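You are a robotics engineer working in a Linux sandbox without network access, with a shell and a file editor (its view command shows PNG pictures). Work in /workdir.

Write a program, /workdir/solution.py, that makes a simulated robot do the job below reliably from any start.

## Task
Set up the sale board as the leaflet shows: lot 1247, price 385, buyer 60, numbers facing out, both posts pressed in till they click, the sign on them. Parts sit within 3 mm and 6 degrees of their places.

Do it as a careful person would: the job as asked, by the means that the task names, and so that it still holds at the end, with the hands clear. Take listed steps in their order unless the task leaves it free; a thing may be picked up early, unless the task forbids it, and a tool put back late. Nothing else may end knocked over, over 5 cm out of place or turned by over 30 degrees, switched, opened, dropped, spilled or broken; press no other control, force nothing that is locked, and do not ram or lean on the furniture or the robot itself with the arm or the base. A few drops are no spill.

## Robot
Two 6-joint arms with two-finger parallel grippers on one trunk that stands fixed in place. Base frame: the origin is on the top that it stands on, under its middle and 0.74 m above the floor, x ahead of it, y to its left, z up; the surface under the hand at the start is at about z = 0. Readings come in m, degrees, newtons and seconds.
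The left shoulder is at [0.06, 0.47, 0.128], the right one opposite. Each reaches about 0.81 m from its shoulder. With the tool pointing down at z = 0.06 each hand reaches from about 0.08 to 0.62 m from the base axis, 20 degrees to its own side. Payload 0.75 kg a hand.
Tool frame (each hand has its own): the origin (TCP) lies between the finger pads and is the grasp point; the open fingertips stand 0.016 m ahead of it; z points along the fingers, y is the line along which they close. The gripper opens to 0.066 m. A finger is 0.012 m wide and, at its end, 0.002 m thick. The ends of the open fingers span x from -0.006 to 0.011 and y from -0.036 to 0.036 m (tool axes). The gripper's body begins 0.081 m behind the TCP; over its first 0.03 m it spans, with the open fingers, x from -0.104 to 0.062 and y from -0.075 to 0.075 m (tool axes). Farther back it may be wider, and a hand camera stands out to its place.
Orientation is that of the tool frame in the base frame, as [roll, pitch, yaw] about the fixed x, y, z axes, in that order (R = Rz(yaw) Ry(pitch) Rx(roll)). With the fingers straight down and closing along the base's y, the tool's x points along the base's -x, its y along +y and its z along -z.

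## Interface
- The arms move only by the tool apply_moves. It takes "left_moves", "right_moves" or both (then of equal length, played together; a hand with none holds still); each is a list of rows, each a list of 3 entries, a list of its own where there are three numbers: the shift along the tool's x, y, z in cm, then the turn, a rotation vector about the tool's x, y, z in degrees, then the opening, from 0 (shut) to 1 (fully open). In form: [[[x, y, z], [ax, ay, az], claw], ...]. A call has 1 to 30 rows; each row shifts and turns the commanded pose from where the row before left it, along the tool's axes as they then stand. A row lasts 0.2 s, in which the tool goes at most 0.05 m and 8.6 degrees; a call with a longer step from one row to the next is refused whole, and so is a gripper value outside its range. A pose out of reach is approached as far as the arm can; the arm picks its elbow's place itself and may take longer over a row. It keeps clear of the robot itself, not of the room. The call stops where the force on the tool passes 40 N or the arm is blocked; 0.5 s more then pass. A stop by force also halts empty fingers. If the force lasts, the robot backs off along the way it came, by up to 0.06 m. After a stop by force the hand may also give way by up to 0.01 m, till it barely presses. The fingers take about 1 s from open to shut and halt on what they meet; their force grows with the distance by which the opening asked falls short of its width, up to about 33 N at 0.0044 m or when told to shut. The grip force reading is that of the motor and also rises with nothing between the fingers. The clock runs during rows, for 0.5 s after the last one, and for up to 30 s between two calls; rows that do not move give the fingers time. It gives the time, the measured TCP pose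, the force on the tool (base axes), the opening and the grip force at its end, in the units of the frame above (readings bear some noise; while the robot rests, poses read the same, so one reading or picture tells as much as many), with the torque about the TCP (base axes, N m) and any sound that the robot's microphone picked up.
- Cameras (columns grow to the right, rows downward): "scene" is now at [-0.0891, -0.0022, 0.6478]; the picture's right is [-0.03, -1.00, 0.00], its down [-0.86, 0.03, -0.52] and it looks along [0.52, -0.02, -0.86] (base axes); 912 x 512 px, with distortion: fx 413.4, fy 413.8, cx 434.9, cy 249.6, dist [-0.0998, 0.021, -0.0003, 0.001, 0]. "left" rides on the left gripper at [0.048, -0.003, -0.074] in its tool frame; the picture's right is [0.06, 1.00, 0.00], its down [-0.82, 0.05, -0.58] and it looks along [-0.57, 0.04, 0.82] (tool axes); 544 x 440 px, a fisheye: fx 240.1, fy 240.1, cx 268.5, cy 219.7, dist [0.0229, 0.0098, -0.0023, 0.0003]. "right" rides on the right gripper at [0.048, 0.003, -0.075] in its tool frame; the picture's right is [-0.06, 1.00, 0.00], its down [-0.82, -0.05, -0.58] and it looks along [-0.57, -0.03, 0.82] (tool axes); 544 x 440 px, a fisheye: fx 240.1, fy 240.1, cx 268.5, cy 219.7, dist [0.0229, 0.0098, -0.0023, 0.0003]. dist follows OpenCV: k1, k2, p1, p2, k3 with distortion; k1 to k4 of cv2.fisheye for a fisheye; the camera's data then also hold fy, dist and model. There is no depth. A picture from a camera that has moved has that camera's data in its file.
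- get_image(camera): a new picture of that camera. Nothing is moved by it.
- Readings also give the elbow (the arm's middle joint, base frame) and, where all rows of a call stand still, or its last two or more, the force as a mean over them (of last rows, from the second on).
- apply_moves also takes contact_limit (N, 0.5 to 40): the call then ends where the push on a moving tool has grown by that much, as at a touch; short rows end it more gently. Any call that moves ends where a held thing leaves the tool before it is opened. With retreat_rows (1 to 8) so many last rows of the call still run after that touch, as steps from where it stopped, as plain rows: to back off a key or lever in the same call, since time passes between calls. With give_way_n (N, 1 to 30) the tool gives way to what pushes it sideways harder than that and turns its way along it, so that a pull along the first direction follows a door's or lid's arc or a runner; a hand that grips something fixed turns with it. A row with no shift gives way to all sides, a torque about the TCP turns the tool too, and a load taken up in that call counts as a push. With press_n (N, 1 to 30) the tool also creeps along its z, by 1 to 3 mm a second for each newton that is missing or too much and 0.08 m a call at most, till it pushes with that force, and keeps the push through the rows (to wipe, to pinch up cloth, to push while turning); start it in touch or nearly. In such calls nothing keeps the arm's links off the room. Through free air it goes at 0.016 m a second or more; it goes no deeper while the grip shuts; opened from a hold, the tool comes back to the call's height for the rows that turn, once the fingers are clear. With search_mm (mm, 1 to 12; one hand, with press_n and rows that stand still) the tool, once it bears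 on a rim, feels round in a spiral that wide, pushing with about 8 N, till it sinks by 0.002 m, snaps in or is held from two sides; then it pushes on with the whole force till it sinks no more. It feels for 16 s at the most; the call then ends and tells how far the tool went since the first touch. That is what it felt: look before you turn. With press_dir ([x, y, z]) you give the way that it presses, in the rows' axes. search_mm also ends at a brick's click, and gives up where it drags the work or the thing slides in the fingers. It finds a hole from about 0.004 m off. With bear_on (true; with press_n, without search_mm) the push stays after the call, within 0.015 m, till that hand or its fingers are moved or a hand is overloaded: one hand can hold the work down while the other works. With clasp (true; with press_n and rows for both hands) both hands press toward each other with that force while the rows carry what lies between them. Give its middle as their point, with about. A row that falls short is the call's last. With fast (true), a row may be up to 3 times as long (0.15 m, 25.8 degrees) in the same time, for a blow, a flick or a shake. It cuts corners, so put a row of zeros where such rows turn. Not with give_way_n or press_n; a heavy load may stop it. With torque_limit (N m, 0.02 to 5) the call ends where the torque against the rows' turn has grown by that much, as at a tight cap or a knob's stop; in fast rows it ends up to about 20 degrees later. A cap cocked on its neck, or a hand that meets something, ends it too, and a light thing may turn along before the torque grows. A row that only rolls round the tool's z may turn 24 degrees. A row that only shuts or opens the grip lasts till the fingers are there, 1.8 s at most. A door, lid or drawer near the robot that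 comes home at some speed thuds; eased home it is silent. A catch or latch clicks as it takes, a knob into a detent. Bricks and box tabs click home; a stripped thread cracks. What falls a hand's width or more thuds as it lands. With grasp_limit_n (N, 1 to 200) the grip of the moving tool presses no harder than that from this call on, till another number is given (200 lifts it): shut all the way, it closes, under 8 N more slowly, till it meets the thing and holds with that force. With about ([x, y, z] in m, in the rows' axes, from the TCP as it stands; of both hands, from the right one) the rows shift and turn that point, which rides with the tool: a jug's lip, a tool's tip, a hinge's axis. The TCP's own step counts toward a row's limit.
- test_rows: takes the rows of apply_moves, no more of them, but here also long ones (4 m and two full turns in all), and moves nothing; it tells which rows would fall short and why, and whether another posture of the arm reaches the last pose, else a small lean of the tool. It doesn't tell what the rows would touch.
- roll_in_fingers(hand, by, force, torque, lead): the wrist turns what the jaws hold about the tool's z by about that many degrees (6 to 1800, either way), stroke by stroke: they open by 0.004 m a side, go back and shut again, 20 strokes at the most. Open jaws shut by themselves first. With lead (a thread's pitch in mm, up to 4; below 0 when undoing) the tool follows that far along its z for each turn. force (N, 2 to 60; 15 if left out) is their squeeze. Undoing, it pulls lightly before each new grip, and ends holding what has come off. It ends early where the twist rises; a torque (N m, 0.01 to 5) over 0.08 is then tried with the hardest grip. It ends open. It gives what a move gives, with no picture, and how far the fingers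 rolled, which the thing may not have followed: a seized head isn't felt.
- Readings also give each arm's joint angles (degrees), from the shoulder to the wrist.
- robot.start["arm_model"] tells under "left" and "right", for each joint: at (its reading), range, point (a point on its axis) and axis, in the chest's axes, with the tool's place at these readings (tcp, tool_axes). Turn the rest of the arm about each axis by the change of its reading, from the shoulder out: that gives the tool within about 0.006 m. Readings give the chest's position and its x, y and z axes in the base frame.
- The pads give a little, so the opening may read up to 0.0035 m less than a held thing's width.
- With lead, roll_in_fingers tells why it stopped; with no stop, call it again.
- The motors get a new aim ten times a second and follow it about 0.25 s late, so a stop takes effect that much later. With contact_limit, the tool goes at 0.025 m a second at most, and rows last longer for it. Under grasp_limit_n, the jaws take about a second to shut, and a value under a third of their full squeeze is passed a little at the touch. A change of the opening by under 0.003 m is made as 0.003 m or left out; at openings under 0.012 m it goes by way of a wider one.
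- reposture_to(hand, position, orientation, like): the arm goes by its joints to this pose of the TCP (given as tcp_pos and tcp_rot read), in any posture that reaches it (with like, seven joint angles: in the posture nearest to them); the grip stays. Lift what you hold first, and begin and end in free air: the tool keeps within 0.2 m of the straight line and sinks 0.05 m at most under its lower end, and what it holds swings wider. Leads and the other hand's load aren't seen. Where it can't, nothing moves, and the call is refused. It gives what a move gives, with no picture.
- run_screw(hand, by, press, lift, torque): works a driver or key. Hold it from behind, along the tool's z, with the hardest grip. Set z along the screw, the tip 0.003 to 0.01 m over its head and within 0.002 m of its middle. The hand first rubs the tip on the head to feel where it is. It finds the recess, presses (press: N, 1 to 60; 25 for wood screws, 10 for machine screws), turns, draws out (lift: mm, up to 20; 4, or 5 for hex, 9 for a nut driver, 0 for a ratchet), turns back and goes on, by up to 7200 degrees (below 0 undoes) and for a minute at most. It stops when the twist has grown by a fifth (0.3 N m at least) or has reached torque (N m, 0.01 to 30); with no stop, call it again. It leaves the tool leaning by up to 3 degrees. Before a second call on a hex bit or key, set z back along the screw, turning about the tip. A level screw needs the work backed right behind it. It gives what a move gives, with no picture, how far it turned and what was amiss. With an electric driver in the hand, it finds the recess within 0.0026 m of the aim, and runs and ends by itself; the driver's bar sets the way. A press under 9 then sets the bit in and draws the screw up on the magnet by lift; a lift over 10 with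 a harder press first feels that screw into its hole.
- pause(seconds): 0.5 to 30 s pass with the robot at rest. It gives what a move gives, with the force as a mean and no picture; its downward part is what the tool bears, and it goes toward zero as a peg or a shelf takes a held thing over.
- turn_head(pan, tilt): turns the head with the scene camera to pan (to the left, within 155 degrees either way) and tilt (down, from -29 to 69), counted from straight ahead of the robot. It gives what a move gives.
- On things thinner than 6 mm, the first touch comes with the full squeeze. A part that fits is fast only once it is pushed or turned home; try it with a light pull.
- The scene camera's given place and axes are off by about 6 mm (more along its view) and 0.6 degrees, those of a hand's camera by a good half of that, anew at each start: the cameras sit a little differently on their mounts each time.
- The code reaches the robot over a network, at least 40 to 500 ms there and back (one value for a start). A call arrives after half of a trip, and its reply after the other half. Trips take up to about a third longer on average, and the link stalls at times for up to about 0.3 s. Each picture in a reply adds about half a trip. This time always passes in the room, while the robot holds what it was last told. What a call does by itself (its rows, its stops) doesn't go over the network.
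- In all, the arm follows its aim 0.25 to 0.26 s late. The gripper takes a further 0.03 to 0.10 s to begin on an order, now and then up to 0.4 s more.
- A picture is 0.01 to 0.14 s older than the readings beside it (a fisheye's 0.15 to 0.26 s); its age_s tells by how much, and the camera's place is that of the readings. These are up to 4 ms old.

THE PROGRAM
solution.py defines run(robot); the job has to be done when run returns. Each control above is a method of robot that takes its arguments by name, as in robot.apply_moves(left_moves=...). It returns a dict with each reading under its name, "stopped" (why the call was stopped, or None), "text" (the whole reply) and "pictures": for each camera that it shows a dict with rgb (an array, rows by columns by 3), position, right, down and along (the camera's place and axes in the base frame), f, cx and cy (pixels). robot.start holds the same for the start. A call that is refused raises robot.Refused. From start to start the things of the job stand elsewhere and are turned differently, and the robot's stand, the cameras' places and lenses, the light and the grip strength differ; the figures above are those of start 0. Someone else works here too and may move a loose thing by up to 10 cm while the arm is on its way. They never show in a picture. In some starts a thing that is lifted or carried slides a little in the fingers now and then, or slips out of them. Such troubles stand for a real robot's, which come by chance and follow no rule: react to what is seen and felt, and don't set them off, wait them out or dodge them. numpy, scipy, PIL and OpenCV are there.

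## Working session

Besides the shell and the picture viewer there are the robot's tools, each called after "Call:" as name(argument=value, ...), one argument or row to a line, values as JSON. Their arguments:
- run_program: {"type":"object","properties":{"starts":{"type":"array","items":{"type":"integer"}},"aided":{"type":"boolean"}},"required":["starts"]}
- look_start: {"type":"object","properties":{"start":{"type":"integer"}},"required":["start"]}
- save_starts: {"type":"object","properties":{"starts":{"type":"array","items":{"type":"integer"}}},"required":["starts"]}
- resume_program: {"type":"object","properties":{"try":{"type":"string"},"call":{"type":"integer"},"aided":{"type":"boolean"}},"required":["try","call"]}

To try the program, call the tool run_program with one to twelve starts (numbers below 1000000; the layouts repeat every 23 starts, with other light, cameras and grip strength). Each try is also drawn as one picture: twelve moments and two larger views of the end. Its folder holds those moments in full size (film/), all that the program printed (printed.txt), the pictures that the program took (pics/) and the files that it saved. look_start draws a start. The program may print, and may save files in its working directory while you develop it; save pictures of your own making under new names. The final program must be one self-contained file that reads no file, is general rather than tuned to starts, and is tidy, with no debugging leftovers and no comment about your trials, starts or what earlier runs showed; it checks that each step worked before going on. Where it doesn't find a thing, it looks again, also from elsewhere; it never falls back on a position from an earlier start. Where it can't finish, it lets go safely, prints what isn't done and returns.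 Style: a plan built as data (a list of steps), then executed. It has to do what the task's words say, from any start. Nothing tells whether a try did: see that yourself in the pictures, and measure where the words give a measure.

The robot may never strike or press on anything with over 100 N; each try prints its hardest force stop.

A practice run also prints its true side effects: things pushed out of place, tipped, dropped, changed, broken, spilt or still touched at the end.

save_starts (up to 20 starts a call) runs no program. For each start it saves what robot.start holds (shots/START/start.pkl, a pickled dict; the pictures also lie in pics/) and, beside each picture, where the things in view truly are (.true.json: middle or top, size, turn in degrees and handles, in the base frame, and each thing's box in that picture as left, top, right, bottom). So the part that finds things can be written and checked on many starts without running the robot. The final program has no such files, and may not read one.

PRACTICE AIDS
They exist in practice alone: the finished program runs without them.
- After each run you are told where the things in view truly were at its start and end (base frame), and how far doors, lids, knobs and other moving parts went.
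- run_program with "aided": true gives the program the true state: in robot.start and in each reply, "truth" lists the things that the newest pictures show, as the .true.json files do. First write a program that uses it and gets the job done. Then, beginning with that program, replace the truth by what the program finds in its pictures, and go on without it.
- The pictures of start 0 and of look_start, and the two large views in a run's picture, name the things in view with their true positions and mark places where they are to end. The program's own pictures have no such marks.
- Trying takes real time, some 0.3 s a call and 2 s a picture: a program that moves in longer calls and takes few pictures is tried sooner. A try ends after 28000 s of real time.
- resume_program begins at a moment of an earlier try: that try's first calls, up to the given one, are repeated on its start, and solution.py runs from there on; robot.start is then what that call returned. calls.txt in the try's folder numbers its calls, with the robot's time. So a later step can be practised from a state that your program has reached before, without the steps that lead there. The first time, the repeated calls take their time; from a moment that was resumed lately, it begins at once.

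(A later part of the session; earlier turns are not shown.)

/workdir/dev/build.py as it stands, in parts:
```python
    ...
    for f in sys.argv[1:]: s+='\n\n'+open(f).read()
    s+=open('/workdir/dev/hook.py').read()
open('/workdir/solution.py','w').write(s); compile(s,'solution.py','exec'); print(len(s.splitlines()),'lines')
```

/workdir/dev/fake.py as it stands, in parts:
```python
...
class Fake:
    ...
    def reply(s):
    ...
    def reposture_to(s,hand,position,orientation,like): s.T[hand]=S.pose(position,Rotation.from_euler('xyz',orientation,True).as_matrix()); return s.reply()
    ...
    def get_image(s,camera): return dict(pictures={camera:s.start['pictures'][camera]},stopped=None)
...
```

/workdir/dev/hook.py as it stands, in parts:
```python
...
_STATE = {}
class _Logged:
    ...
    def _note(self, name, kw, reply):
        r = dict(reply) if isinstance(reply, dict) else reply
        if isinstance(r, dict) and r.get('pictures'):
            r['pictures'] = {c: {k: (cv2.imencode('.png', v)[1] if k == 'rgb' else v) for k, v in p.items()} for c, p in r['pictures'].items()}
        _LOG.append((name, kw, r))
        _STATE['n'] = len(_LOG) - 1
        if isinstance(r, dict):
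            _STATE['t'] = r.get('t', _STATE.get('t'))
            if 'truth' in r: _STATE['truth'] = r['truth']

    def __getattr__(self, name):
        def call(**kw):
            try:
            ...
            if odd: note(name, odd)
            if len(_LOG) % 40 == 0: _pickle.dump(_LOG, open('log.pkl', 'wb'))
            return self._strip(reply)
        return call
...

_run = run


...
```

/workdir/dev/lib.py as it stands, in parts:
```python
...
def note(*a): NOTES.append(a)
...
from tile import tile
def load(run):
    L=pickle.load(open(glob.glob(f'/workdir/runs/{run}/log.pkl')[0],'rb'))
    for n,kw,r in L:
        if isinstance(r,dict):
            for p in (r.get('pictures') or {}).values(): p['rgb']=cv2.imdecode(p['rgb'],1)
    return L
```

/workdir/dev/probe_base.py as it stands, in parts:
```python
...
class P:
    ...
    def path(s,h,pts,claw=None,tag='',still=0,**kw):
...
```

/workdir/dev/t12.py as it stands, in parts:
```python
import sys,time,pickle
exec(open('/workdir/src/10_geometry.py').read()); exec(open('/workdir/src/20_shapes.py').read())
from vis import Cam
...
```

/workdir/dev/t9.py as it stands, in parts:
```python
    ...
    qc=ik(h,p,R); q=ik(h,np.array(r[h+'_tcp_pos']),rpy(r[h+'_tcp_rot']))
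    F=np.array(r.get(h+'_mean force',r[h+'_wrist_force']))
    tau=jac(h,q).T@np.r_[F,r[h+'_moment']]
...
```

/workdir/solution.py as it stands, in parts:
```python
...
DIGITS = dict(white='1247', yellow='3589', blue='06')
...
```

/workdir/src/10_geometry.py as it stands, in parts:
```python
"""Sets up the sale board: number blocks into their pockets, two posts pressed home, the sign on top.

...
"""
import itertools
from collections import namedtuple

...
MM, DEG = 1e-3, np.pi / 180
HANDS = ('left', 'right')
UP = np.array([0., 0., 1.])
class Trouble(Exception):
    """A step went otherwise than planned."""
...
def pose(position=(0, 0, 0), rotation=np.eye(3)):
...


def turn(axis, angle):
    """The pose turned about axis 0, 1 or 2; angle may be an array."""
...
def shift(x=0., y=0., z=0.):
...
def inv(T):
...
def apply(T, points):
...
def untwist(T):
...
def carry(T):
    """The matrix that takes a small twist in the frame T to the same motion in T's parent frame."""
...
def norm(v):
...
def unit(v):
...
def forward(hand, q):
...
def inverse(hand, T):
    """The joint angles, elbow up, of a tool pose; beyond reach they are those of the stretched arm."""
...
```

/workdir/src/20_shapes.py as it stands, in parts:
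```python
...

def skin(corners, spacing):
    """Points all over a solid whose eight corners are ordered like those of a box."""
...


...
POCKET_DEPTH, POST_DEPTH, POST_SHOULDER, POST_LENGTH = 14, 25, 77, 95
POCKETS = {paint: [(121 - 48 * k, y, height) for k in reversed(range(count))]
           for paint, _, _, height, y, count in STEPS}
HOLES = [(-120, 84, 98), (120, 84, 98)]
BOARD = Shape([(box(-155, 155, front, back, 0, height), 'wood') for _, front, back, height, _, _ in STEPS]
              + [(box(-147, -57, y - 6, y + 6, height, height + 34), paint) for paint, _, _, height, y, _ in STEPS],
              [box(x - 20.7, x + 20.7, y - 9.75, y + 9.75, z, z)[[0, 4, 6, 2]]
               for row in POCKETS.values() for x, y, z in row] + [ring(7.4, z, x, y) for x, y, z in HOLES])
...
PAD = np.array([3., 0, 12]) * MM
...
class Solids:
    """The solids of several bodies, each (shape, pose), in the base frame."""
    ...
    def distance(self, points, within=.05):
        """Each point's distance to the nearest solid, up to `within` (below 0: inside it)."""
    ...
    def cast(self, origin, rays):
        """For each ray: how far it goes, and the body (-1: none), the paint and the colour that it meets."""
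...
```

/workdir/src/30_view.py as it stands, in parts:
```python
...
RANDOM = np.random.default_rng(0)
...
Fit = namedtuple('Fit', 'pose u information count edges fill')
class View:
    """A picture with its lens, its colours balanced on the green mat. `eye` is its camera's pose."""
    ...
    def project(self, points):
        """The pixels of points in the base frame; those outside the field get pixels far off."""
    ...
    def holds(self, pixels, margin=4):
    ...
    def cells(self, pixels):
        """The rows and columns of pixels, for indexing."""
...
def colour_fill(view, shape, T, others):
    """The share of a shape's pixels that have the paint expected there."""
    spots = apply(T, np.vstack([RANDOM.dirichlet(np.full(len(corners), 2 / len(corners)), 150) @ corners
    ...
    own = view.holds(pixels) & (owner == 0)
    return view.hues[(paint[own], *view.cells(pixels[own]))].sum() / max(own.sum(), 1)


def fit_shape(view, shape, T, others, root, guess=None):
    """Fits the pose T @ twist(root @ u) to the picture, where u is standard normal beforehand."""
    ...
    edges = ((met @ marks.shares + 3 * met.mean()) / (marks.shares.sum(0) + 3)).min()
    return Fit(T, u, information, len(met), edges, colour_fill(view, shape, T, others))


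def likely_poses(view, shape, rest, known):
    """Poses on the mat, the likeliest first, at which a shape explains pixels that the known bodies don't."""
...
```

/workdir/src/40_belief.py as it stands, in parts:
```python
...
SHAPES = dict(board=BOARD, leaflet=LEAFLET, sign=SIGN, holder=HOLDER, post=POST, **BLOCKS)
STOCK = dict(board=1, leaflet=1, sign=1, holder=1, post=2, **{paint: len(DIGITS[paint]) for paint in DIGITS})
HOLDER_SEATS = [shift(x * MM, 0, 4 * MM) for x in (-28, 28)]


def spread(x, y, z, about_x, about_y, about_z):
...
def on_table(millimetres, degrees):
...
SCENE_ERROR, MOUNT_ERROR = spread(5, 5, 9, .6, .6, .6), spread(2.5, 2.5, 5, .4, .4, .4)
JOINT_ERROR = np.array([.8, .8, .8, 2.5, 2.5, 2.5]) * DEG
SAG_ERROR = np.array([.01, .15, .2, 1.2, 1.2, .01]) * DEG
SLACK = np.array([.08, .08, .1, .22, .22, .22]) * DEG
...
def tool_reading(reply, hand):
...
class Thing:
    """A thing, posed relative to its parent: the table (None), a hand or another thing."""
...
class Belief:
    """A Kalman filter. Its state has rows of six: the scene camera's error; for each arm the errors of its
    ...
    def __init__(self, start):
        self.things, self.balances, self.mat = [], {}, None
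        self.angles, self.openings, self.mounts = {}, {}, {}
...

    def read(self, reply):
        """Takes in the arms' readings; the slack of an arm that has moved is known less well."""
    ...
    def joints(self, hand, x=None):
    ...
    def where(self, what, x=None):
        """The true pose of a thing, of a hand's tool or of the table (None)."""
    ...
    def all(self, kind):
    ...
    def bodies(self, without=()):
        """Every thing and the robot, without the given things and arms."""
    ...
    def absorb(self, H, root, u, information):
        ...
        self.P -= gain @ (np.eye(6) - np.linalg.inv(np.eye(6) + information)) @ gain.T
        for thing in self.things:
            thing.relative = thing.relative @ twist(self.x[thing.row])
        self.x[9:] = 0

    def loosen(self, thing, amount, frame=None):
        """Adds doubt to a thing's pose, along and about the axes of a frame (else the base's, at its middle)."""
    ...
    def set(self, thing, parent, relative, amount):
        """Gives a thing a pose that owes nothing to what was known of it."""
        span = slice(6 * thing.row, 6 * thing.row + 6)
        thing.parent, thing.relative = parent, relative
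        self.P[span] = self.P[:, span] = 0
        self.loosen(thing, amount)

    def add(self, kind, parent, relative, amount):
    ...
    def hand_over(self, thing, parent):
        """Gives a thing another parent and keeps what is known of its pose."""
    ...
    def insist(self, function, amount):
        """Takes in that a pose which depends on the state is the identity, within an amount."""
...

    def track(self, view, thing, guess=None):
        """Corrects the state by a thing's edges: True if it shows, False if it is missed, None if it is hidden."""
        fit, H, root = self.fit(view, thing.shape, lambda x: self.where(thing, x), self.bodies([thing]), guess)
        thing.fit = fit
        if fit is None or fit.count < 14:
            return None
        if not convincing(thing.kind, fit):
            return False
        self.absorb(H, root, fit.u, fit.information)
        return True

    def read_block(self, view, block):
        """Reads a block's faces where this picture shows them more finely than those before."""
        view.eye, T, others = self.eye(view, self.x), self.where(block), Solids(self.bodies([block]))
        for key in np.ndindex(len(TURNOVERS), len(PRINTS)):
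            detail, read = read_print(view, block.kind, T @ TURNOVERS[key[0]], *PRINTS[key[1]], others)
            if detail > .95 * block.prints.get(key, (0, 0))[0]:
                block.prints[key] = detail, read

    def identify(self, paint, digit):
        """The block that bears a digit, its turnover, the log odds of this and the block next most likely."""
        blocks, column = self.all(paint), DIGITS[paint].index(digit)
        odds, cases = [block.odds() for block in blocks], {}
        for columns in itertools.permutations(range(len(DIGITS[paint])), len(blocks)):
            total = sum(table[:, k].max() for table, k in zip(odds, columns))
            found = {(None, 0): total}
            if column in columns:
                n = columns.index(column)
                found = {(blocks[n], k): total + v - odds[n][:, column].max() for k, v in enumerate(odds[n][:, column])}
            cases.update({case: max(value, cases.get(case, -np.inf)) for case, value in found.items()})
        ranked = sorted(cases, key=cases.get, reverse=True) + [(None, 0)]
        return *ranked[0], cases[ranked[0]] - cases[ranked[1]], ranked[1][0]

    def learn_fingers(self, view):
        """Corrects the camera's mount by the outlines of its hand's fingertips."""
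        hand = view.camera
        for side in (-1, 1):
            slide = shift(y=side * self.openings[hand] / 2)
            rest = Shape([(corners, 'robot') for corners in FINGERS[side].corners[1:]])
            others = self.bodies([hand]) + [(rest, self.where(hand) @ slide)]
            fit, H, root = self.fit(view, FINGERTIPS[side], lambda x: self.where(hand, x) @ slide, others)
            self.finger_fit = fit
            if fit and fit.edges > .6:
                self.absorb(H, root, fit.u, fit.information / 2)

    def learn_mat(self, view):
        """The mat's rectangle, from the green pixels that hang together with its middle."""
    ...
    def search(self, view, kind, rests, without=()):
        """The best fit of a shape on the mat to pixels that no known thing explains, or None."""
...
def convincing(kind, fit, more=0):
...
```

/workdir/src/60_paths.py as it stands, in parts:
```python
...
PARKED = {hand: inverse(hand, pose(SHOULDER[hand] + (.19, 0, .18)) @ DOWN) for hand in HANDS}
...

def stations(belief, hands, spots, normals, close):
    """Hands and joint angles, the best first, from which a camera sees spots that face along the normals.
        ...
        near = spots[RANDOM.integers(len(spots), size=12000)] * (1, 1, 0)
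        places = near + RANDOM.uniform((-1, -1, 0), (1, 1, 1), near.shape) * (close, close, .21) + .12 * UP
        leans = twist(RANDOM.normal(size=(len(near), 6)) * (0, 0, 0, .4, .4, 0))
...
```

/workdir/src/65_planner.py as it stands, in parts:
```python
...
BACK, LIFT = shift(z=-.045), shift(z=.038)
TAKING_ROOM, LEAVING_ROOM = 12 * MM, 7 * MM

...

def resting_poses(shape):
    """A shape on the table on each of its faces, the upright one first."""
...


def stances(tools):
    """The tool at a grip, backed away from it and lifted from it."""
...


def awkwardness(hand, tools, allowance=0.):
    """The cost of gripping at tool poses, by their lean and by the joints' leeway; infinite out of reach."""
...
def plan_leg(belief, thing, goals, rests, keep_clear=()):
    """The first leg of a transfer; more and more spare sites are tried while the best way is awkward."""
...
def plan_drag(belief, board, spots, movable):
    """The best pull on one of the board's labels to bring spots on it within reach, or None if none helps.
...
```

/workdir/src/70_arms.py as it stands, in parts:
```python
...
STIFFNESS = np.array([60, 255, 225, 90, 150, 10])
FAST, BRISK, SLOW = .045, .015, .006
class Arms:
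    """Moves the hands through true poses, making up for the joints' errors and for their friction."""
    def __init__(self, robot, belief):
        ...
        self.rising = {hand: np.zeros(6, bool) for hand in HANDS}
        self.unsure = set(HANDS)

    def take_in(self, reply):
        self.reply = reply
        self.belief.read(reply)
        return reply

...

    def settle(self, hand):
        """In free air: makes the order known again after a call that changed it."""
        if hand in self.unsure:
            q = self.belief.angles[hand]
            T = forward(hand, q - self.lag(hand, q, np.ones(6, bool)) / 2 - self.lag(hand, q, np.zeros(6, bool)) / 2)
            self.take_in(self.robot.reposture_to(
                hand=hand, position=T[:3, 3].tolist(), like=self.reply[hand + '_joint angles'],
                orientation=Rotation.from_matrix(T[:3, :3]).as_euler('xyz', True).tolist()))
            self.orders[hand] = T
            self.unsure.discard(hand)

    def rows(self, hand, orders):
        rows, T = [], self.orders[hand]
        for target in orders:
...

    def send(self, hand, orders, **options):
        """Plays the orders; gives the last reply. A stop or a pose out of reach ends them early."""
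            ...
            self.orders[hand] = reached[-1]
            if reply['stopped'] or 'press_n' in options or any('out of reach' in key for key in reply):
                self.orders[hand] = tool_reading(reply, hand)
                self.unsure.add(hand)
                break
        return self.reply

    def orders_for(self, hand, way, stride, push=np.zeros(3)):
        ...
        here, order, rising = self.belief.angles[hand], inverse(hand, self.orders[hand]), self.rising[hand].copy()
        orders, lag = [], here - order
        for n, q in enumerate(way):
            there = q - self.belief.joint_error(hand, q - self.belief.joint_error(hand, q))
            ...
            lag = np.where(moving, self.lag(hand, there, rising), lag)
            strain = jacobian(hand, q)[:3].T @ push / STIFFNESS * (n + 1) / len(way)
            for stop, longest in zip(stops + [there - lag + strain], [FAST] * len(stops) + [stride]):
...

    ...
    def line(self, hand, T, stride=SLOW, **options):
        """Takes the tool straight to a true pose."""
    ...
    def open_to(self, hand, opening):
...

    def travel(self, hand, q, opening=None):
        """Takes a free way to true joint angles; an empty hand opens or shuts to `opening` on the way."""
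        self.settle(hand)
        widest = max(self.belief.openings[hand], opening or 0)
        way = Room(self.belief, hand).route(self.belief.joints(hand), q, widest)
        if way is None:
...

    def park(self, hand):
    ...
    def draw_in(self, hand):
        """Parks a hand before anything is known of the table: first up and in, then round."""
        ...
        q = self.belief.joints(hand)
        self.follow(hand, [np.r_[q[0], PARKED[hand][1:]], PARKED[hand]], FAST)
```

```bash
cd /workdir; python - <<'EOF'
s=open('src/65_planner.py').read()
s=s.replace("TAKING_ROOM, LEAVING_ROOM = 12 * MM, 7 * MM","TAKING_ROOM, LEAVING_ROOM = 12 * MM, 9 * MM")
i=s.index('def resting_poses'); j=s.index('def stances'); rp=s[i:j]; s=s[:i]+s[j:]
open('src/65_planner.py','w').write(s)
s=open('src/20_shapes.py').read()
s=s.replace("def skin(corners, spacing):",rp+"def skin(corners, spacing):")
open('src/20_shapes.py','w').write(s)

s=open('src/30_view.py').read()
s=s.replace('''    """The share of a shape's pixels that have the paint expected there."""''','''    """The share of a shape's pixels that have the paint expected there, or None if too little of it shows."""''')
s=s.replace("    return view.hues[(paint[own], *view.cells(pixels[own]))].sum() / max(own.sum(), 1)","    return view.hues[(paint[own], *view.cells(pixels[own]))].mean() if own.sum() > 25 else None")
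s=s.replace("    return Fit(T, u, information, len(met), edges, colour_fill(view, shape, T, others))","    fill = colour_fill(view, shape, T, others)\n    return None if fill is None else Fit(T, u, information, len(met), edges, fill)")
open('src/30_view.py','w').write(s)

s=open('src/40_belief.py').read()
s=s.replace("""HOLDER_SEATS = [shift(x * MM, 0, 4 * MM) for x in (-28, 28)]
""","""# The seats that a thing offers to each kind of thing.
SEATS = dict(holder=dict(post=[shift(x * MM, 0, 4 * MM) for x in (-28, 28)]),
             board=dict(post=[shift(x * MM, y * MM, (z - POST_DEPTH) * MM) for x, y, z in HOLES],
                        sign=[shift(0, HOLES[0][1] * MM, (HOLES[0][2] - POST_DEPTH + POST_SHOULDER) * MM)],
                        **{paint: [shift(x * MM, y * MM, (z - POCKET_DEPTH) * MM) for x, y, z in row]
                           for paint, row in POCKETS.items()}))
""")
s=s.replace("self.things, self.balances, self.mat = [], {}, None","self.things, self.lost, self.balances, self.mat = [], [], {}, None\n        self.looks = dict.fromkeys(HANDS, 0)")
i=s.index("    def track(self"); j=s.index("    def read_block")
s=s[:i]+'''    def track(self, view, thing, guess=None):
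        """Fits a thing and, if the fit convinces, corrects the state by it. Gives None for a hidden thing."""
        fit, H, root = self.fit(view, thing.shape, lambda x: self.where(thing, x), self.bodies([thing]), guess)
        thing.fit = fit  #dev
        if fit is None or fit.count < 14:
            return None
        if convincing(thing.kind, fit):
            self.absorb(H, root, fit.u, fit.information)
        return fit

    def follow(self, view, thing):
        """Whether a thing shows at or near its place. One that has plainly left it is lost."""
        fit, covariance = self.track(view, thing), self.P.copy()
        if fit is None or convincing(thing.kind, fit):
            return fit is not None
        if thing.parent in HANDS:
            self.loosen(thing, spread(6, .5, 6, 1, 15, 1), self.where(thing.parent))
        else:
            self.loosen(thing, spread(2, 2, 5, 3, 3, 3) if thing.parent else on_table(7, .6 / norm(thing.shape.high)))
        wider = self.track(view, thing)
        note('miss', view.camera, thing.kind, thing.row, [f and (f.count, round(f.edges, 2), round(f.fill, 2), round(f.u @ f.u)) for f in (fit, wider)])  #dev
        if wider and convincing(thing.kind, wider):
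            return True
        self.P = covariance
        if thing.parent not in HANDS and thing.kind != 'leaflet' and (
                fit.fill < .25 and fit.count > 20 or fit.edges < .45 and fit.count > 70 and thing.parent is None):
            self.lose(thing)
        return False

    def family(self, thing):
        return [thing] + [other for other in self.things + self.lost if other.parent is thing]

    def lose(self, thing):
        note('lost', thing.kind, thing.row)  #dev
        self.things = [other for other in self.things if other not in self.family(thing)]
        self.lost.append(thing)
        thing.parent, thing.prints = None, {}

    def observe(self, view):
        """Follows the known things, seeks the missing ones and reads the blocks; gives the things seen."""
        if view.camera in HANDS:
            self.angles[view.camera] = inverse(view.camera, view.told @ inv(self.mounts[view.camera]))
            self.looks[view.camera] += 1
            if self.looks[view.camera] <= 2:
                self.learn_fingers(view)
        kinds = [kind for kind in STOCK if kind != 'leaflet' or view.camera not in HANDS]
        seen = []
        for kind in kinds:
            seen += [thing for thing in self.all(kind) if thing in self.things and self.follow(view, thing)]
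        for kind in kinds:
            while len(self.all(kind)) < STOCK[kind] and (thing := self.discover(view, kind)):
                seen.append(thing)
        for thing in seen:
            if thing.kind in DIGITS:
                self.read_block(view, thing)
        return seen

'''+s[j:]
open('src/40_belief.py','w').write(s)
EOF
grep -n "def \|^class" src/40_belief.py | tr '\n' ';' | cut -c1-1500
```

```text
13:def spread(x, y, z, about_x, about_y, about_z):;17:def on_table(millimetres, degrees):;27:def weight_moments(hand, q):;38:def tool_reading(reply, hand):;42:class Thing:;45:    def __init__(self, kind, row):;49:    def odds(self):;57:class Belief:;63:    def __init__(self, start):;73:    def read(self, reply):;86:    def joint_error(self, hand, q, x=None):;90:    def joints(self, hand, x=None):;93:    def where(self, what, x=None):;102:    def eye(self, view, x):;107:    def all(self, kind):;110:    def bodies(self, without=()):;117:    def linearise(self, function):;123:    def absorb(self, H, root, u, information):;131:    def loosen(self, thing, amount, frame=None):;137:    def set(self, thing, parent, relative, amount):;144:    def add(self, kind, parent, relative, amount):;151:    def hand_over(self, thing, parent):;158:    def insist(self, function, amount):;164:    def fit(self, view, shape, where, others, guess=None):;170:    def track(self, view, thing, guess=None):;180:    def follow(self, view, thing):;199:    def family(self, thing):;202:    def lose(self, thing):;208:    def observe(self, view):;227:    def read_block(self, view, block):;235:    def identify(self, paint, digit):;249:    def learn_fingers(self, view):;261:    def learn_mat(self, view):;270:    def search(self, view, kind, rests, without=()):;291:def convincing(kind, fit, more=0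):;
```

```bash
cd /workdir; python - <<'EOF'
s=open('src/40_belief.py').read()
def cut(a,b,new):
    global s
    i=s.index(a); j=s.index(b,i); s=s[:i]+new+s[j:]
cut("class Thing:","    def odds(self)",'''class Thing:
    """A thing, posed relative to its parent: the table (None), a hand or another thing."""

    def __init__(self, kind, row):
        self.kind, self.shape, self.row = kind, SHAPES[kind], row
        self.parent, self.relative, self.prints = None, np.eye(4), {}
        self.found = self.upset = False

    @property
    def known(self):
        return self.found and (not isinstance(self.parent, Thing) or self.parent.known)

''')
cut("    def __init__(self, start):","    def read(self, reply)",'''    def __init__(self, start):
        kinds = [kind for kind, count in STOCK.items() for _ in range(count)]
        self.stock = [Thing(kind, 9 + n) for n, kind in enumerate(kinds)]
        self.board, self.leaflet, _, holder, *posts = self.stock[:6]
        self.balances, self.mat, self.looks = {}, None, dict.fromkeys(HANDS, 0)
        self.angles, self.openings, self.mounts = {}, {}, {}
        errors = np.concatenate([SCENE_ERROR] + 2 * [MOUNT_ERROR, JOINT_ERROR, SAG_ERROR, SLACK])
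        self.x, self.P = np.zeros((9 + len(kinds), 6)), np.diag(np.pad(errors, (0, 6 * len(kinds))) ** 2)
        self.read(start)
        for hand in HANDS:
            self.mounts[hand] = inv(tool_reading(start, hand)) @ View(hand, start['pictures'][hand], self.balances).told
        for post, seat in zip(posts, SEATS['holder']['post']):
            self.set(post, holder, seat, spread(.5, .5, .5, .7, .7, .1))

    @property
    def things(self):
        return [thing for thing in self.stock if thing.known]

''')
s=s.replace("        thing.parent, thing.relative = parent, relative\n","        thing.parent, thing.relative, thing.found = parent, relative, True\n")
cut("    def add(self","    def hand_over","")
s=s.replace("        for thing in self.things:\n            thing.relative = thing.relative @ twist","        for thing in self.stock:\n            thing.relative = thing.relative @ twist")
cut("    def family(self","    def read_block",'''    def lose(self, thing):
        note('lost', thing.kind, thing.row)  #dev
        thing.parent, thing.prints, thing.found, thing.upset = None, {}, False, thing.kind in LIGHT

    def discover(self, view, thing):
        """Seeks a missing thing on the mat; one that was upset also lying down, and in the vacant seats."""
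        view.eye = self.eye(view, self.x)
        rests = resting_poses(thing.shape)[::2] if thing.upset else [np.eye(4)]
        if found := find_on_mat(view, thing.kind, rests, self.bodies()):
            self.set(thing, None, found[0], on_table(25, 15))
            self.track(view, thing, found[1])
            note('found', view.camera, thing.kind, thing.row, found[0][:3, 3], found[0][2, :3], round(thing.fit.edges, 2), round(thing.fit.fill, 2)) if thing.fit else 0  #dev
            return True
        for parent in self.things if thing.upset else ():
            for seat in SEATS.get(parent.kind, {}).get(thing.kind, ()):
                if not any(other.parent is parent and norm((other.relative - seat)[:3, 3]) < .01 for other in self.things):
                    self.set(thing, parent, seat, spread(.7, .7, 2, 1, 1, 1))
                    fit = self.track(view, thing)
                    if fit and convincing(thing.kind, fit):
                        return True
                    thing.parent, thing.found = None, False
        return False

    def observe(self, view):
        """Follows the known things, seeks the missing ones and reads the blocks; gives the things seen."""
        if view.camera in HANDS:
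            self.angles[view.camera] = inverse(view.camera, view.told @ inv(self.mounts[view.camera]))
            self.looks[view.camera] += 1
            if self.looks[view.camera] <= 2:
                self.learn_fingers(view)
        stock, absent = [thing for thing in self.stock if thing is not self.leaflet or view.camera == 'scene'], set()
        seen = [thing for thing in stock if thing.known and self.follow(view, thing)]
        for thing in stock:
            if not thing.found and thing.kind not in absent:
                seen.append(thing) if self.discover(view, thing) else absent.add(thing.kind)
        for thing in seen:
            if thing.kind in DIGITS:
                self.read_block(view, thing)
        return seen

''')
s=s.replace("            self.finger_fit = fit\n","")
s=s[:s.index("    def search(self")].rstrip()+"\n"
new='''def convincing(kind, fit, more=0):
    least_edges, least_fill = dict(leaflet=(.45, .5), post=(.5, .45), sign=(.55, .25)).get(kind, (.55, .5))
    return fit.edges > least_edges + more and fit.fill > least_fill and fit.u @ fit.u < 40


def find_on_mat(view, kind, rests, known):
    """The best fit of a thing to pixels that no known body explains: its pose laid flat, and as fitted."""
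    shape, solids, fits = SHAPES[kind], Solids(known), []
    size = norm(shape.high - shape.low)
    for rest in rests:
        for T in likely_poses(view, shape, rest, known):
            root = carry(inv(T) @ pose(apply(T, shape.middle)[0])) * spread(
                2 + 15 * size, 2 + 15 * size, 3, .7, .7, 2 + .5 / size)
            fit = fit_shape(view, shape, T, known, root)
            if fit and fit.count >= 18 and convincing(kind, fit, .1) and solids.distance(
                    apply(fit.pose, shape.centres)).min() > 3 * MM:
                fits.append((fit.edges + .3 * fit.fill, fit, rest))
    if not fits:
        return None
    _, fit, rest = max(fits, key=lambda entry: entry[0])
    flat = fit.pose @ inv(rest)
    return shift(*flat[:2, 3]) @ turn(2, np.arctan2(flat[1, 0], flat[0, 0])) @ rest, fit.pose


'''
s=s.replace("class Thing:",new+"class Thing:")
s=s.replace("# The seats that","LIGHT = ('sign', 'post', *DIGITS)\n# The seats that")
s=s.replace("if thing.parent not in HANDS and thing.kind != 'leaflet' and (","if thing.parent not in HANDS and thing is not self.leaflet and (")
open('src/40_belief.py','w').write(s)

s=open('src/70_arms.py').read()
s=s.replace("        self.unsure = set(HANDS)\n","        self.unsure, self.sounds = set(HANDS), ''\n")
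s=s.replace("        self.reply = reply\n","        self.reply, self.sounds = reply, self.sounds + str(reply.get('heard', ''))\n")
cut("    def settle(self","    def rows(self",'''    def settle(self, hand):
        """In free air: makes the order known again after a call that changed it."""
        if hand in self.unsure:
            q = self.belief.angles[hand]
            T = forward(hand, q - self.lag(hand, q, np.ones(6, bool)) / 2 - self.lag(hand, q, np.zeros(6, bool)) / 2)
            self.orders[hand] = T
            with contextlib.suppress(self.robot.Refused):
                self.take_in(self.robot.reposture_to(
                    hand=hand, position=T[:3, 3].tolist(), like=self.reply[hand + '_joint angles'],
                    orientation=Rotation.from_matrix(T[:3, :3]).as_euler('xyz', True).tolist()))
                self.unsure.discard(hand)

''')
s=s.replace("        orders, lag = [], here - order\n        for n, q in enumerate(way):","""        play = np.sort([self.lag(hand, here, np.full(6, way)) for way in (False, True)], 0) + [[-.25 * DEG], [.25 * DEG]]
        orders, lag = [], np.clip(here - order, *play)
        for q in way:""").replace("for way in (False, True)","for up in (False, True)").replace("np.full(6, way)","np.full(6, up)")
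s=s.replace(" / STIFFNESS * (n + 1) / len(way)"," / STIFFNESS")
s=s.replace("""            if reply['stopped'] or 'press_n' in options or any('out of reach' in key for key in reply):
                self.orders[hand] = tool_reading(reply, hand)
                self.unsure.add(hand)
                break
""","""            if reply['stopped'] or 'press_n' in options or any('out of reach' in key for key in reply):
                self.orders[hand] = tool_reading(reply, hand)
                self.unsure.add(hand)
                break
""")
s=s.replace("""        self.follow(hand, [np.r_[q[0], PARKED[hand][1:]], PARKED[hand]], FAST)""","""        upright = np.array([0, -5, 80, 0, 105, 0]) * DEG
        self.follow(hand, [np.r_[q[0], upright[1:]], upright, PARKED[hand]], FAST)""")
s=s.replace("""        self.settle(hand)
        q = self.belief.joints(hand)
        upright""","""        self.settle(hand)
        q = self.belief.joints(hand)
        upright""")
open('src/70_arms.py','w').write(s)
s=open('src/10_geometry.py').read().replace("import itertools\n","import contextlib\nimport itertools\n"); open('src/10_geometry.py','w').write(s)
s=open('src/60_paths.py').read()
s=s.replace("def stations(belief, hands, spots, normals, close):","def stations(belief, hands, spots, normals, close, lowest=.12):").replace("(close, close, .21) + .12 * UP","(close, close, .33 - lowest) + lowest * UP")
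open('src/60_paths.py','w').write(s)
EOF
cat > src/80_job.py <<'EOF'
# ---------------------------------------------------------------- the job

# A step: a thing of some kind goes by that depth into its seat on the board, turned any of those ways.
Step = namedtuple('Step', 'name kind digit seat turns depth')
ROWS = (('lot', 'white', '1247'), ('price', 'yellow', '385'), ('buyer', 'blue', '60'))
PLAN = ([Step(f'the {digit} of the {title}', paint, digit, seat, [0], POCKET_DEPTH * MM)
         for title, paint, number in ROWS for digit, seat in zip(number, SEATS['board'][paint])]
        + [Step(f'the {side} post', 'post', None, seat, range(0, 360, 20), POST_DEPTH * MM)
           for side, seat in zip(('left', 'right'), SEATS['board']['post'])]
        + [Step('the sign', 'sign', None, SEATS['board']['sign'][0], [0, 180], (POST_LENGTH - POST_SHOULDER) * MM)])
SURE = 6
MOVES_A_STEP, TROUBLES_A_STEP = 24, 8


class Job:
    def __init__(self, robot):
        self.robot, self.belief = robot, Belief(robot.start)
        self.arms, self.clicked = Arms(robot, self.belief), set()

    # ---- looking

    def look(self, camera):
        belief = self.belief
        self.view = View(camera, self.robot.get_image(camera=camera)['pictures'][camera], belief.balances, belief.mat)
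        if belief.mat is None:
            belief.learn_mat(self.view)
        seen = belief.observe(self.view)
        audit(self, camera, seen)  #dev
        return seen

    def step_back(self):
        """Takes the hands out of the way and looks at the whole table."""
        for hand in HANDS:
            self.check_hold(hand)
            self.arms.park(hand)
        self.look('scene')

    def look_from_near(self, spots, normals, close, lowest=.12):
        options = stations(self.belief, HANDS, spots, normals, close, lowest)
        if not options:
            raise Trouble('there is no place to look from')
        hand, q = options[0]
        self.arms.park(HANDS[1 - HANDS.index(hand)])
        self.arms.travel(hand, q)
        return self.look(hand)

    def hunt(self, things):
        """Looks over the mat with the hands' cameras, first where the head can't see, till the things are found."""
        belief = self.belief
        spots = RANDOM.uniform(belief.mat.min(0) + .02 * UP, belief.mat.max(0) + .02 * UP, (400, 3))
        spots = spots[Solids(belief.bodies()).distance(spots) > .01]
        eye = belief.eye(self.view, belief.x)[:3, 3]
        hidden = Solids(belief.bodies()).cast(eye, unit(spots - eye))[0] < norm(spots - eye)
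        spots = np.vstack([spots[::3], spots[hidden]])
        for _ in range(10):
            if all(thing.known for thing in things) or len(spots) < 3:
                break
            self.look_from_near(spots, UP, .3, .22)
            toward = spots - self.view.eye[:3, 3]
            clear = Solids(belief.bodies()).cast(self.view.eye[:3, 3], unit(toward))[0] > norm(toward)
            spots = spots[~(clear & self.view.holds(self.view.project(spots), 40) & (norm(toward) < .45))]

    def inspect(self, blocks):
        """Looks closely at those faces of blocks that have been read least well."""
        faces = [(self.belief.where(block) @ TURNOVERS[k] @ PRINTS[n][0], block.prints.get((k, n), (0, 0))[0])
                 for block in blocks for k, n in np.ndindex(len(TURNOVERS), len(PRINTS))]
        faces = np.array([face for face, detail in faces if face[2, 2] > -.5 and RANDOM.random() < 8 / (detail + 1)]
                         or [face for face, _ in faces])
        self.look_from_near(faces[:, :3, 3], faces[:, :3, 2], .1)

    def expect(self, hand, places):
        """Looks with a hand's camera and makes sure that things show, each near the place it was planned for."""
        seen = self.look(hand)
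        for thing, planned in places.items():
            if thing not in seen:
                raise Trouble(f'the {thing.kind} does not show where it should')
            corners = np.vstack(thing.shape.corners)
            if planned is not None and norm(apply(self.belief.where(thing), corners) - apply(planned, corners)).max() > .018:
                raise Trouble(f'the {thing.kind} has moved')

    # ---- choosing

    def turnover(self, thing):
        """The pose, in a thing's frame, of the frame in which it stands upright and faces front."""
        if thing.kind not in DIGITS:
            return np.eye(4)
        for digit in DIGITS[thing.kind]:
            block, turnover, _, _ = self.belief.identify(thing.kind, digit)
            if block is thing:
                return TURNOVERS[turnover]
        return TURNOVERS[thing.odds().max(1).argmax()]

    def seats(self, step, thing):
        """The poses on the board that a step allows a thing."""
        return list(step.seat @ turn(2, np.array(step.turns) * DEG) @ inv(self.turnover(thing)))

    def sits(self, step, thing):
        error = inv(step.seat) @ inv(self.belief.where(self.belief.board)) @ self.belief.where(thing) @ self.turnover(thing)
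        swing = np.arctan2(error[1, 0], error[0, 0])
        square = thing.kind == 'post' or np.cos(swing - np.array(step.turns) * DEG).max() > np.cos(4 * DEG)
        return thing.parent not in HANDS and square and error[2, 2] > np.cos(4 * DEG) and norm(error[:3, 3]) < 2.8 * MM

    def candidates(self, step):
        """The things that can serve for a step; it looks till it is sure of them."""
        belief = self.belief
        wanted = [belief.board] + [thing for thing in belief.stock if thing.kind == step.kind]
        for attempt in range(7):
            if step.digit and belief.board.known and belief.all(step.kind):
                block, _, odds, rival = belief.identify(step.kind, step.digit)
                if block and odds > SURE:
                    return [block]
                if block and (rival or attempt % 2) or all(thing.known for thing in wanted):
                    self.inspect({block, rival} - {None})
                    continue
            elif all(thing.known for thing in wanted):
                return wanted[1:]
            self.hunt(wanted)
        raise Trouble(f'{step.name} was not found')

    def done(self, step):
        return any(self.sits(step, thing) and (thing.kind != 'post' or thing in self.clicked)
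                   for thing in self.candidates(step))

    def held(self):
        return next((thing for thing in self.belief.things if thing.parent in HANDS), None)

    def plan(self, thing, step, keep_clear=()):
        """The next leg for a thing: toward a step's seat or, with no step, aside."""
        upright = inv(self.turnover(thing))
        goals = [self.belief.where(self.belief.board) @ seat for seat in self.seats(step, thing)] if step else []
        overturned = (self.belief.where(thing) @ inv(upright))[2, 2] < -.5 and thing.parent not in HANDS
        rests = np.array(resting_poses(thing.shape)[:6 if overturned else 1]) @ upright
        return plan_leg(self.belief, thing, goals, rests, keep_clear)

    # ---- handling

    def check_hold(self, hand):
        """Raises nothing; a thing that has left the fingers is lost."""
        thing = self.held()
        if thing and thing.parent == hand and self.belief.openings[hand] < 3 * MM:
            self.belief.lose(thing)
            print(f'The {thing.kind} has slipped from the {hand} hand.')

    def home_in(self, hand, target, places, tolerance):
        """Goes to a pose that depends on what is seen, and looks, till the tool is there."""
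        for _ in range(3):
            self.arms.line(hand, target(), BRISK)
            self.expect(hand, places)
            error = untwist(inv(self.belief.where(hand)) @ target())
            miss = self.belief.where(hand)[:3, :3] @ error[:3]
            note('home', miss / MM, error[3:] / DEG)  #dev
            if norm(miss * (1, 1, .4)) < tolerance and norm(error[3:]) < 1.2 * DEG:
                return
        if norm(miss) > 4 * MM:
            raise Trouble(f'the {hand} hand does not get to its place')

    def seize(self, thing, hand, grip):
        """Shuts a hand on a thing."""
        belief, arms, planned = self.belief, self.arms, self.belief.where(thing)
        arms.travel(hand, inverse(hand, planned @ grip.open @ BACK), grip.span + TAKING_ROOM)
        turnover = self.turnover(thing)
        self.expect(hand, {thing: planned})
        if (self.turnover(thing) != turnover).any():
            raise Trouble('a block reads otherwise from near')
        self.home_in(hand, lambda: belief.where(thing) @ grip.open, {thing: planned}, 2 * MM)
        arms.open_to(hand, 0)
        note('shut', thing.kind, round(belief.openings[hand] / MM, 1), 'for', grip.width / MM)  #dev
        if abs(belief.openings[hand] + MM - grip.width) > 3.5 * MM + .4 * abs(grip.span - grip.width):
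            self.let_go(hand, grip.span)
            raise Trouble(f'the grip on the {thing.kind} has the wrong width')

    def let_go(self, hand, width):
        self.arms.open_to(hand, width + LEAVING_ROOM)
        self.arms.line(hand, self.belief.where(hand) @ BACK, BRISK, free=False)

    def take(self, thing, hand, grip):
        belief = self.belief
        self.seize(thing, hand, grip)
        self.clicked.discard(thing)
        belief.hand_over(thing, hand)
        thing.relative = thing.relative @ grip.open @ inv(grip.shut)
        belief.loosen(thing, spread(.7, 3, .7, 3, 1, 4) * (1 + grip.cost / 2), belief.where(hand) @ pose(PAD))
        belief.insist(lambda x: pose(-PAD) @ inv(belief.where(hand, x)) @ belief.where(thing, x) @ grip.shut @ pose(PAD),
                      spread(20, .3, 20, .4, 20, .6 * (1 + 3 * grip.cost)))
        self.arms.line(hand, LIFT @ belief.where(hand), BRISK, free=False)
        self.check_hold(hand)

    def put(self, thing, parent, seat, depth):
        """Sets a held thing into a seat of that depth, or onto the table (parent None)."""
        belief, arms, hand = self.belief, self.arms, thing.parent
        places = {thing: None, **({parent: belief.where(parent)} if parent else {})}

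        def tool(height):
            return shift(z=height) @ belief.where(parent) @ seat @ inv(thing.relative)

        def height():
            return belief.where(thing)[2, 3] - (belief.where(parent) @ seat)[2, 3]

        def lower(to, newtons=0.):
            arms.line(hand, shift(z=to - height()) @ belief.where(hand), free=False, push=-newtons * UP)
            note('lowered to', round(height() / MM, 1), 'for', round(to / MM, 1), newtons, np.round(arms.reply[hand + '_wrist_force']))  #dev

        arms.travel(hand, inverse(hand, tool(LIFT[2, 3])))
        belief.loosen(thing, spread(1, .1, 1, .2, 1.5, .3), belief.where(hand))
        self.expect(hand, places)
        if not np.isfinite(awkwardness(hand, tool(0)[None], 2 * DEG)):
            raise Trouble(f'the {thing.kind} has turned in the fingers')
        self.home_in(hand, lambda: tool(depth + 5 * MM), places, .8 * MM if depth else 4 * MM)
        arms.sounds = ''
        if depth:
            arms.line(hand, tool(depth - 7 * MM), free=False)
            note('entered', round((depth - height()) / MM, 1))  #dev
            if height() > depth - 3.5 * MM:
                arms.feel_in(hand)
                note('felt', round((depth - height()) / MM, 1), arms.reply['text'][-300:])  #dev
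            if height() > depth - 2.5 * MM:
                arms.line(hand, tool(LIFT[2, 3]), BRISK, free=False)
                raise Trouble(f'the {thing.kind} does not go in')
        lower(0, 4 if depth else 1.5)
        for newtons in (14, 22, 28, 34) if depth and thing.kind == 'post' else (10,) * bool(depth):
            if 'snap' not in arms.sounds and (thing.kind == 'post' or height() > 1.5 * MM):
                lower(min(height(), 0), newtons)
        if 'snap' in arms.sounds:
            self.clicked.add(thing)
        if thing.kind == 'post':
            lower(height() + .5 * MM)
        belief.hand_over(thing, parent)
        belief.loosen(thing, spread(1.5, 1.5, 3, 1.5, 1.5, 1.5))
        if not depth:
            belief.insist(lambda x: inv(seat) @ belief.where(thing, x), spread(50, 50, .2, .15, .15, 50))
        if parent:
            belief.loosen(parent, on_table(.4, .15))
        self.let_go(hand, belief.openings[hand])
        self.expect(hand, {thing: None})
        note('put', thing.kind, untwist(inv(seat) @ thing.relative) * np.repeat([1000, 1 / DEG], 3))  #dev

    def drag(self, hand, grip, path):
        belief, board = self.belief, self.belief.board
        self.seize(board, hand, grip)
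        before = belief.where(hand)
        way = np.array(path[1:]) @ inv(path[0]) @ before
        self.arms.follow(hand, inverse(hand, way), .01, free=False)
        self.arms.line(hand, belief.where(hand), free=False)
        reached = norm(way[:, :3, 3] - belief.where(hand)[:3, 3]).argmin()
        belief.set(board, None, path[1 + reached], on_table(8, 4))
        self.let_go(hand, grip.width + 8 * MM)
        self.look(hand)
        note('dragged', len(path) - 1, reached + 1, untwist(inv(path[1 + reached]) @ belief.where(board)) * np.repeat([1000, 1 / DEG], 3))  #dev

    def move(self, thing, step, leg, keep_clear=()):
        """Carries out one leg. Once the thing is in the hand, the leg is planned anew for the grip as it is."""
        if thing.parent not in HANDS:
            self.take(thing, leg.hand, leg.grip)
            leg = thing.known and self.plan(thing, step, keep_clear)
        if not leg:
            raise Trouble(f'there is no way on for the {thing.kind}')
        if leg.goal is None:
            self.put(thing, None, leg.site, 0)
        else:
            self.put(thing, self.belief.board, self.seats(step, thing)[leg.goal], step.depth)

    def advance(self, step):
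        """Does one move toward a step: with its thing, or to bring the board within reach."""
        belief, held = self.belief, self.held()
        things = [thing for thing in self.candidates(step) if thing not in self.clicked]
        things = [thing for thing in things if thing is held or self.sits(step, thing)] or things
        legs = {thing: leg for thing in things if held in (None, thing) and (leg := self.plan(thing, step))}
        thing = min(legs, key=lambda thing: legs[thing].cost, default=None)
        if held and not thing:
            return self.move(held, None, self.plan(held, None))
        if not thing or legs[thing].cost > 16 and not held:
            spare = belief.identify('yellow', '9')[0]
            drag = plan_drag(belief, belief.board, np.array([later.seat[:3, 3] for later in PLAN[PLAN.index(step):]]),
                             [other for other in belief.things if other.kind in LIGHT and other is not spare])
            if drag and drag.blockers:
                lane = [(BOARD, T) for T in drag.path[::-2]]
                note('clearing', len(drag.blockers))  #dev
                leg = self.plan(drag.blockers[0], None, lane)
                if not leg:
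                    raise Trouble('the way of the board cannot be cleared')
                return self.move(drag.blockers[0], None, leg, lane)
            if drag:
                return self.drag(drag.hand, drag.grip, drag.path)
        if not thing:
            raise Trouble(f'{step.name} is out of reach')
        self.move(thing, step, legs[thing])

    def carry_out(self, step):
        """Moves and checks till a step is done; after trouble it steps back, looks and plans anew."""
        troubles = 0
        note('=====', step.name)  #dev
        for _ in range(MOVES_A_STEP):
            try:
                if self.done(step):
                    return True
                self.advance(step)
                self.step_back()
            except (Trouble, self.robot.Refused) as trouble:
                print(f'At {step.name}: {trouble}.')
                note('TROUBLE', trouble)  #dev
                troubles += 1
                if troubles == TROUBLES_A_STEP:
                    break
                with contextlib.suppress(Trouble, self.robot.Refused):
                    self.step_back()
        return False


def run(robot):
    job = Job(robot)
    for hand in HANDS:
        job.arms.draw_in(hand)
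    job.look('scene')
    job.hunt([thing for thing in job.belief.stock if thing is not job.belief.leaflet])
    for step in PLAN:
        if not job.carry_out(step):
            print('Not done:', step.name)
            return
    print('The sale board is set up.')
EOF
python - <<'EOF'
s=open('/workdir/src/70_arms.py').read()
s=s.replace("    def travel(self","""    def feel_in(self, hand):
        \"\"\"With a held thing bearing on a rim: feels round for the hole.\"\"\"
        down = -self.belief.where(hand)[2, :3]
        self.send(hand, 2 * [self.orders[hand]], press_n=7, search_mm=4, press_dir=down.round(3).tolist())

    def travel(self""")
open('/workdir/src/70_arms.py','w').write(s)
s=open('/workdir/dev/hook.py').read()
s=s.replace("_run = run\n","""_WORDS = dict(zero='0', one='1', two='2', three='3', four='4', five='5', six='6', seven='7', eight='8', nine='9')


def audit(job, camera, seen):
    _STATE['job'] = job
    b = job.belief
    _STATE.setdefault('snaps', []).append((_STATE['n'], camera, b.x.copy(), {h: b.where(h) for h in HANDS}, [(t.kind, t.row, b.where(t), t in seen, t.parent if t.parent in HANDS else t.parent and t.parent.kind) for t in b.things]))


_run = run
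""").replace("        _pickle.dump(_LOG, open('log.pkl', 'wb'))\n","        _pickle.dump(_LOG, open('log.pkl', 'wb')); _pickle.dump(_STATE.get('snaps'), open('snaps.pkl', 'wb'))\n")
s=s.replace("if len(_LOG) % 40 == 0: _pickle.dump(_LOG, open('log.pkl', 'wb'))","if len(_LOG) % 100 == 0: _pickle.dump(_LOG, open('log.pkl', 'wb'))")
s=s.replace("cv2.imencode('.png', v)[1] if k == 'rgb' else v","None if k == 'rgb' else v")
open('/workdir/dev/hook.py','w').write(s)
s=open('/workdir/dev/lib.py').read()
s=s[:s.index("def load(run)")]+'''def load(run):
    d=f'/workdir/runs/{run}'; L=pickle.load(open(d+'/log.pkl','rb')); files=sorted(glob.glob(d+'/pics/*.png'),key=lambda f:int(f.split('/')[-1].split('_')[0])); k=3
    for n,kw,r in L:
        if isinstance(r,dict):
            for c,p in (r.get('pictures') or {}).items():
                if p['rgb'] is not None: p['rgb']=cv2.imdecode(p['rgb'],1); continue
                if n=='start': p['file']=d+f'/pics/000_{c}.png'
                else: p['file']=files[k]; k+=1; assert c in p['file']
                p['rgb']=cv2.imread(p['file'])[:,:,::-1]
    return L
def audit(*a): pass
'''
open('/workdir/dev/lib.py','w').write(s)
EOF
python dev/build.py; cat > dev/fk.py <<'EOF'
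import sys; sys.argv=['x','0']
exec(open('/workdir/dev/fake.py').read())
EOF
cd /tmp && rm -f notes.txt && timeout 300 python /workdir/dev/fk.py 2>&1 | tail -20; head -30 /tmp/notes.txt | cut -c1-200
```

```text
1722 lines
At the 1 of the lot: the 1 of the lot was not found.
At the 1 of the lot: the 1 of the lot was not found.
At the 1 of the lot: the 1 of the lot was not found.
At the 1 of the lot: the 1 of the lot was not found.
At the 1 of the lot: the 1 of the lot was not found.
At the 1 of the lot: the 1 of the lot was not found.
At the 1 of the lot: the 1 of the lot was not found.
At the 1 of the lot: the 1 of the lot was not found.
Not done: the 1 of the lot
calls 171 pictures 64 t 476.0 cpu 40
[5 t=5.2] found scene board 9 [ 0.32 -0.09  0.  ] [0. 0. 1.] 0.98 0.95
[5 t=5.2] found scene sign 11 [0.37 0.38 0.  ] [0. 0. 1.] 0.95 0.51
[5 t=5.2] found scene holder 12 [ 0.43 -0.46  0.  ] [0. 0. 1.] 0.94 1.0
[5 t=5.2] found scene white 15 [0.02 0.11 0.  ] [0. 0. 1.] 1.0 0.99
[5 t=5.2] found scene white 16 [ 0.35 -0.31  0.  ] [0. 0. 1.] 0.91 0.99
[5 t=5.2] found scene white 17 [ 0.5  -0.13  0.  ] [0. 0. 1.] 1.0 0.98
[5 t=5.2] found scene white 18 [0.55 0.13 0.  ] [0. 0. 1.] 0.91 0.97
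[5 t=5.2] found scene yellow 19 [ 0.13 -0.08  0.  ] [0. 0. 1.] 1.0 1.0
[5 t=5.2] found scene yellow 20 [0.14 0.12 0.  ] [0. 0. 1.] 0.94 1.0
[5 t=5.2] found scene yellow 21 [ 0.17 -0.32  0.  ] [0. 0. 1.] 0.93 1.0
[5 t=5.2] found scene yellow 22 [0.31 0.22 0.  ] [0. 0. 1.] 0.91 1.0
[5 t=5.2] found scene blue 23 [0.24 0.22 0.  ] [0. 0. 1.] 1.0 0.96
[5 t=5.2] found scene blue 24 [ 0.22 -0.47  0.  ] [0. 0. 1.] 0.94 0.98
[5 t=5.2] ===== the 1 of the lot
[24 t=67.0] TROUBLE the 1 of the lot was not found
[45 t=126.5] TROUBLE the 1 of the lot was not found
[47 t=131.0] miss scene post 14 [(17, np.float64(0.48), np.float64(0.88), 0), (17, np.float64(0.76), np.float64(0.97), 2)]
[47 t=131.0] found scene leaflet 10 [ 0.6  -0.39  0.  ] [0. 0. 1.] 0.57 0.67
[68 t=189.8] TROUBLE the 1 of the lot was not found
[89 t=249.7] TROUBLE the 1 of the lot was not found
[110 t=308.4] TROUBLE the 1 of the lot was not found
[130 t=364.8] TROUBLE the 1 of the lot was not found
[149 t=418.1] TROUBLE the 1 of the lot was not found
[170 t=476.0] TROUBLE the 1 of the lot was not found
```

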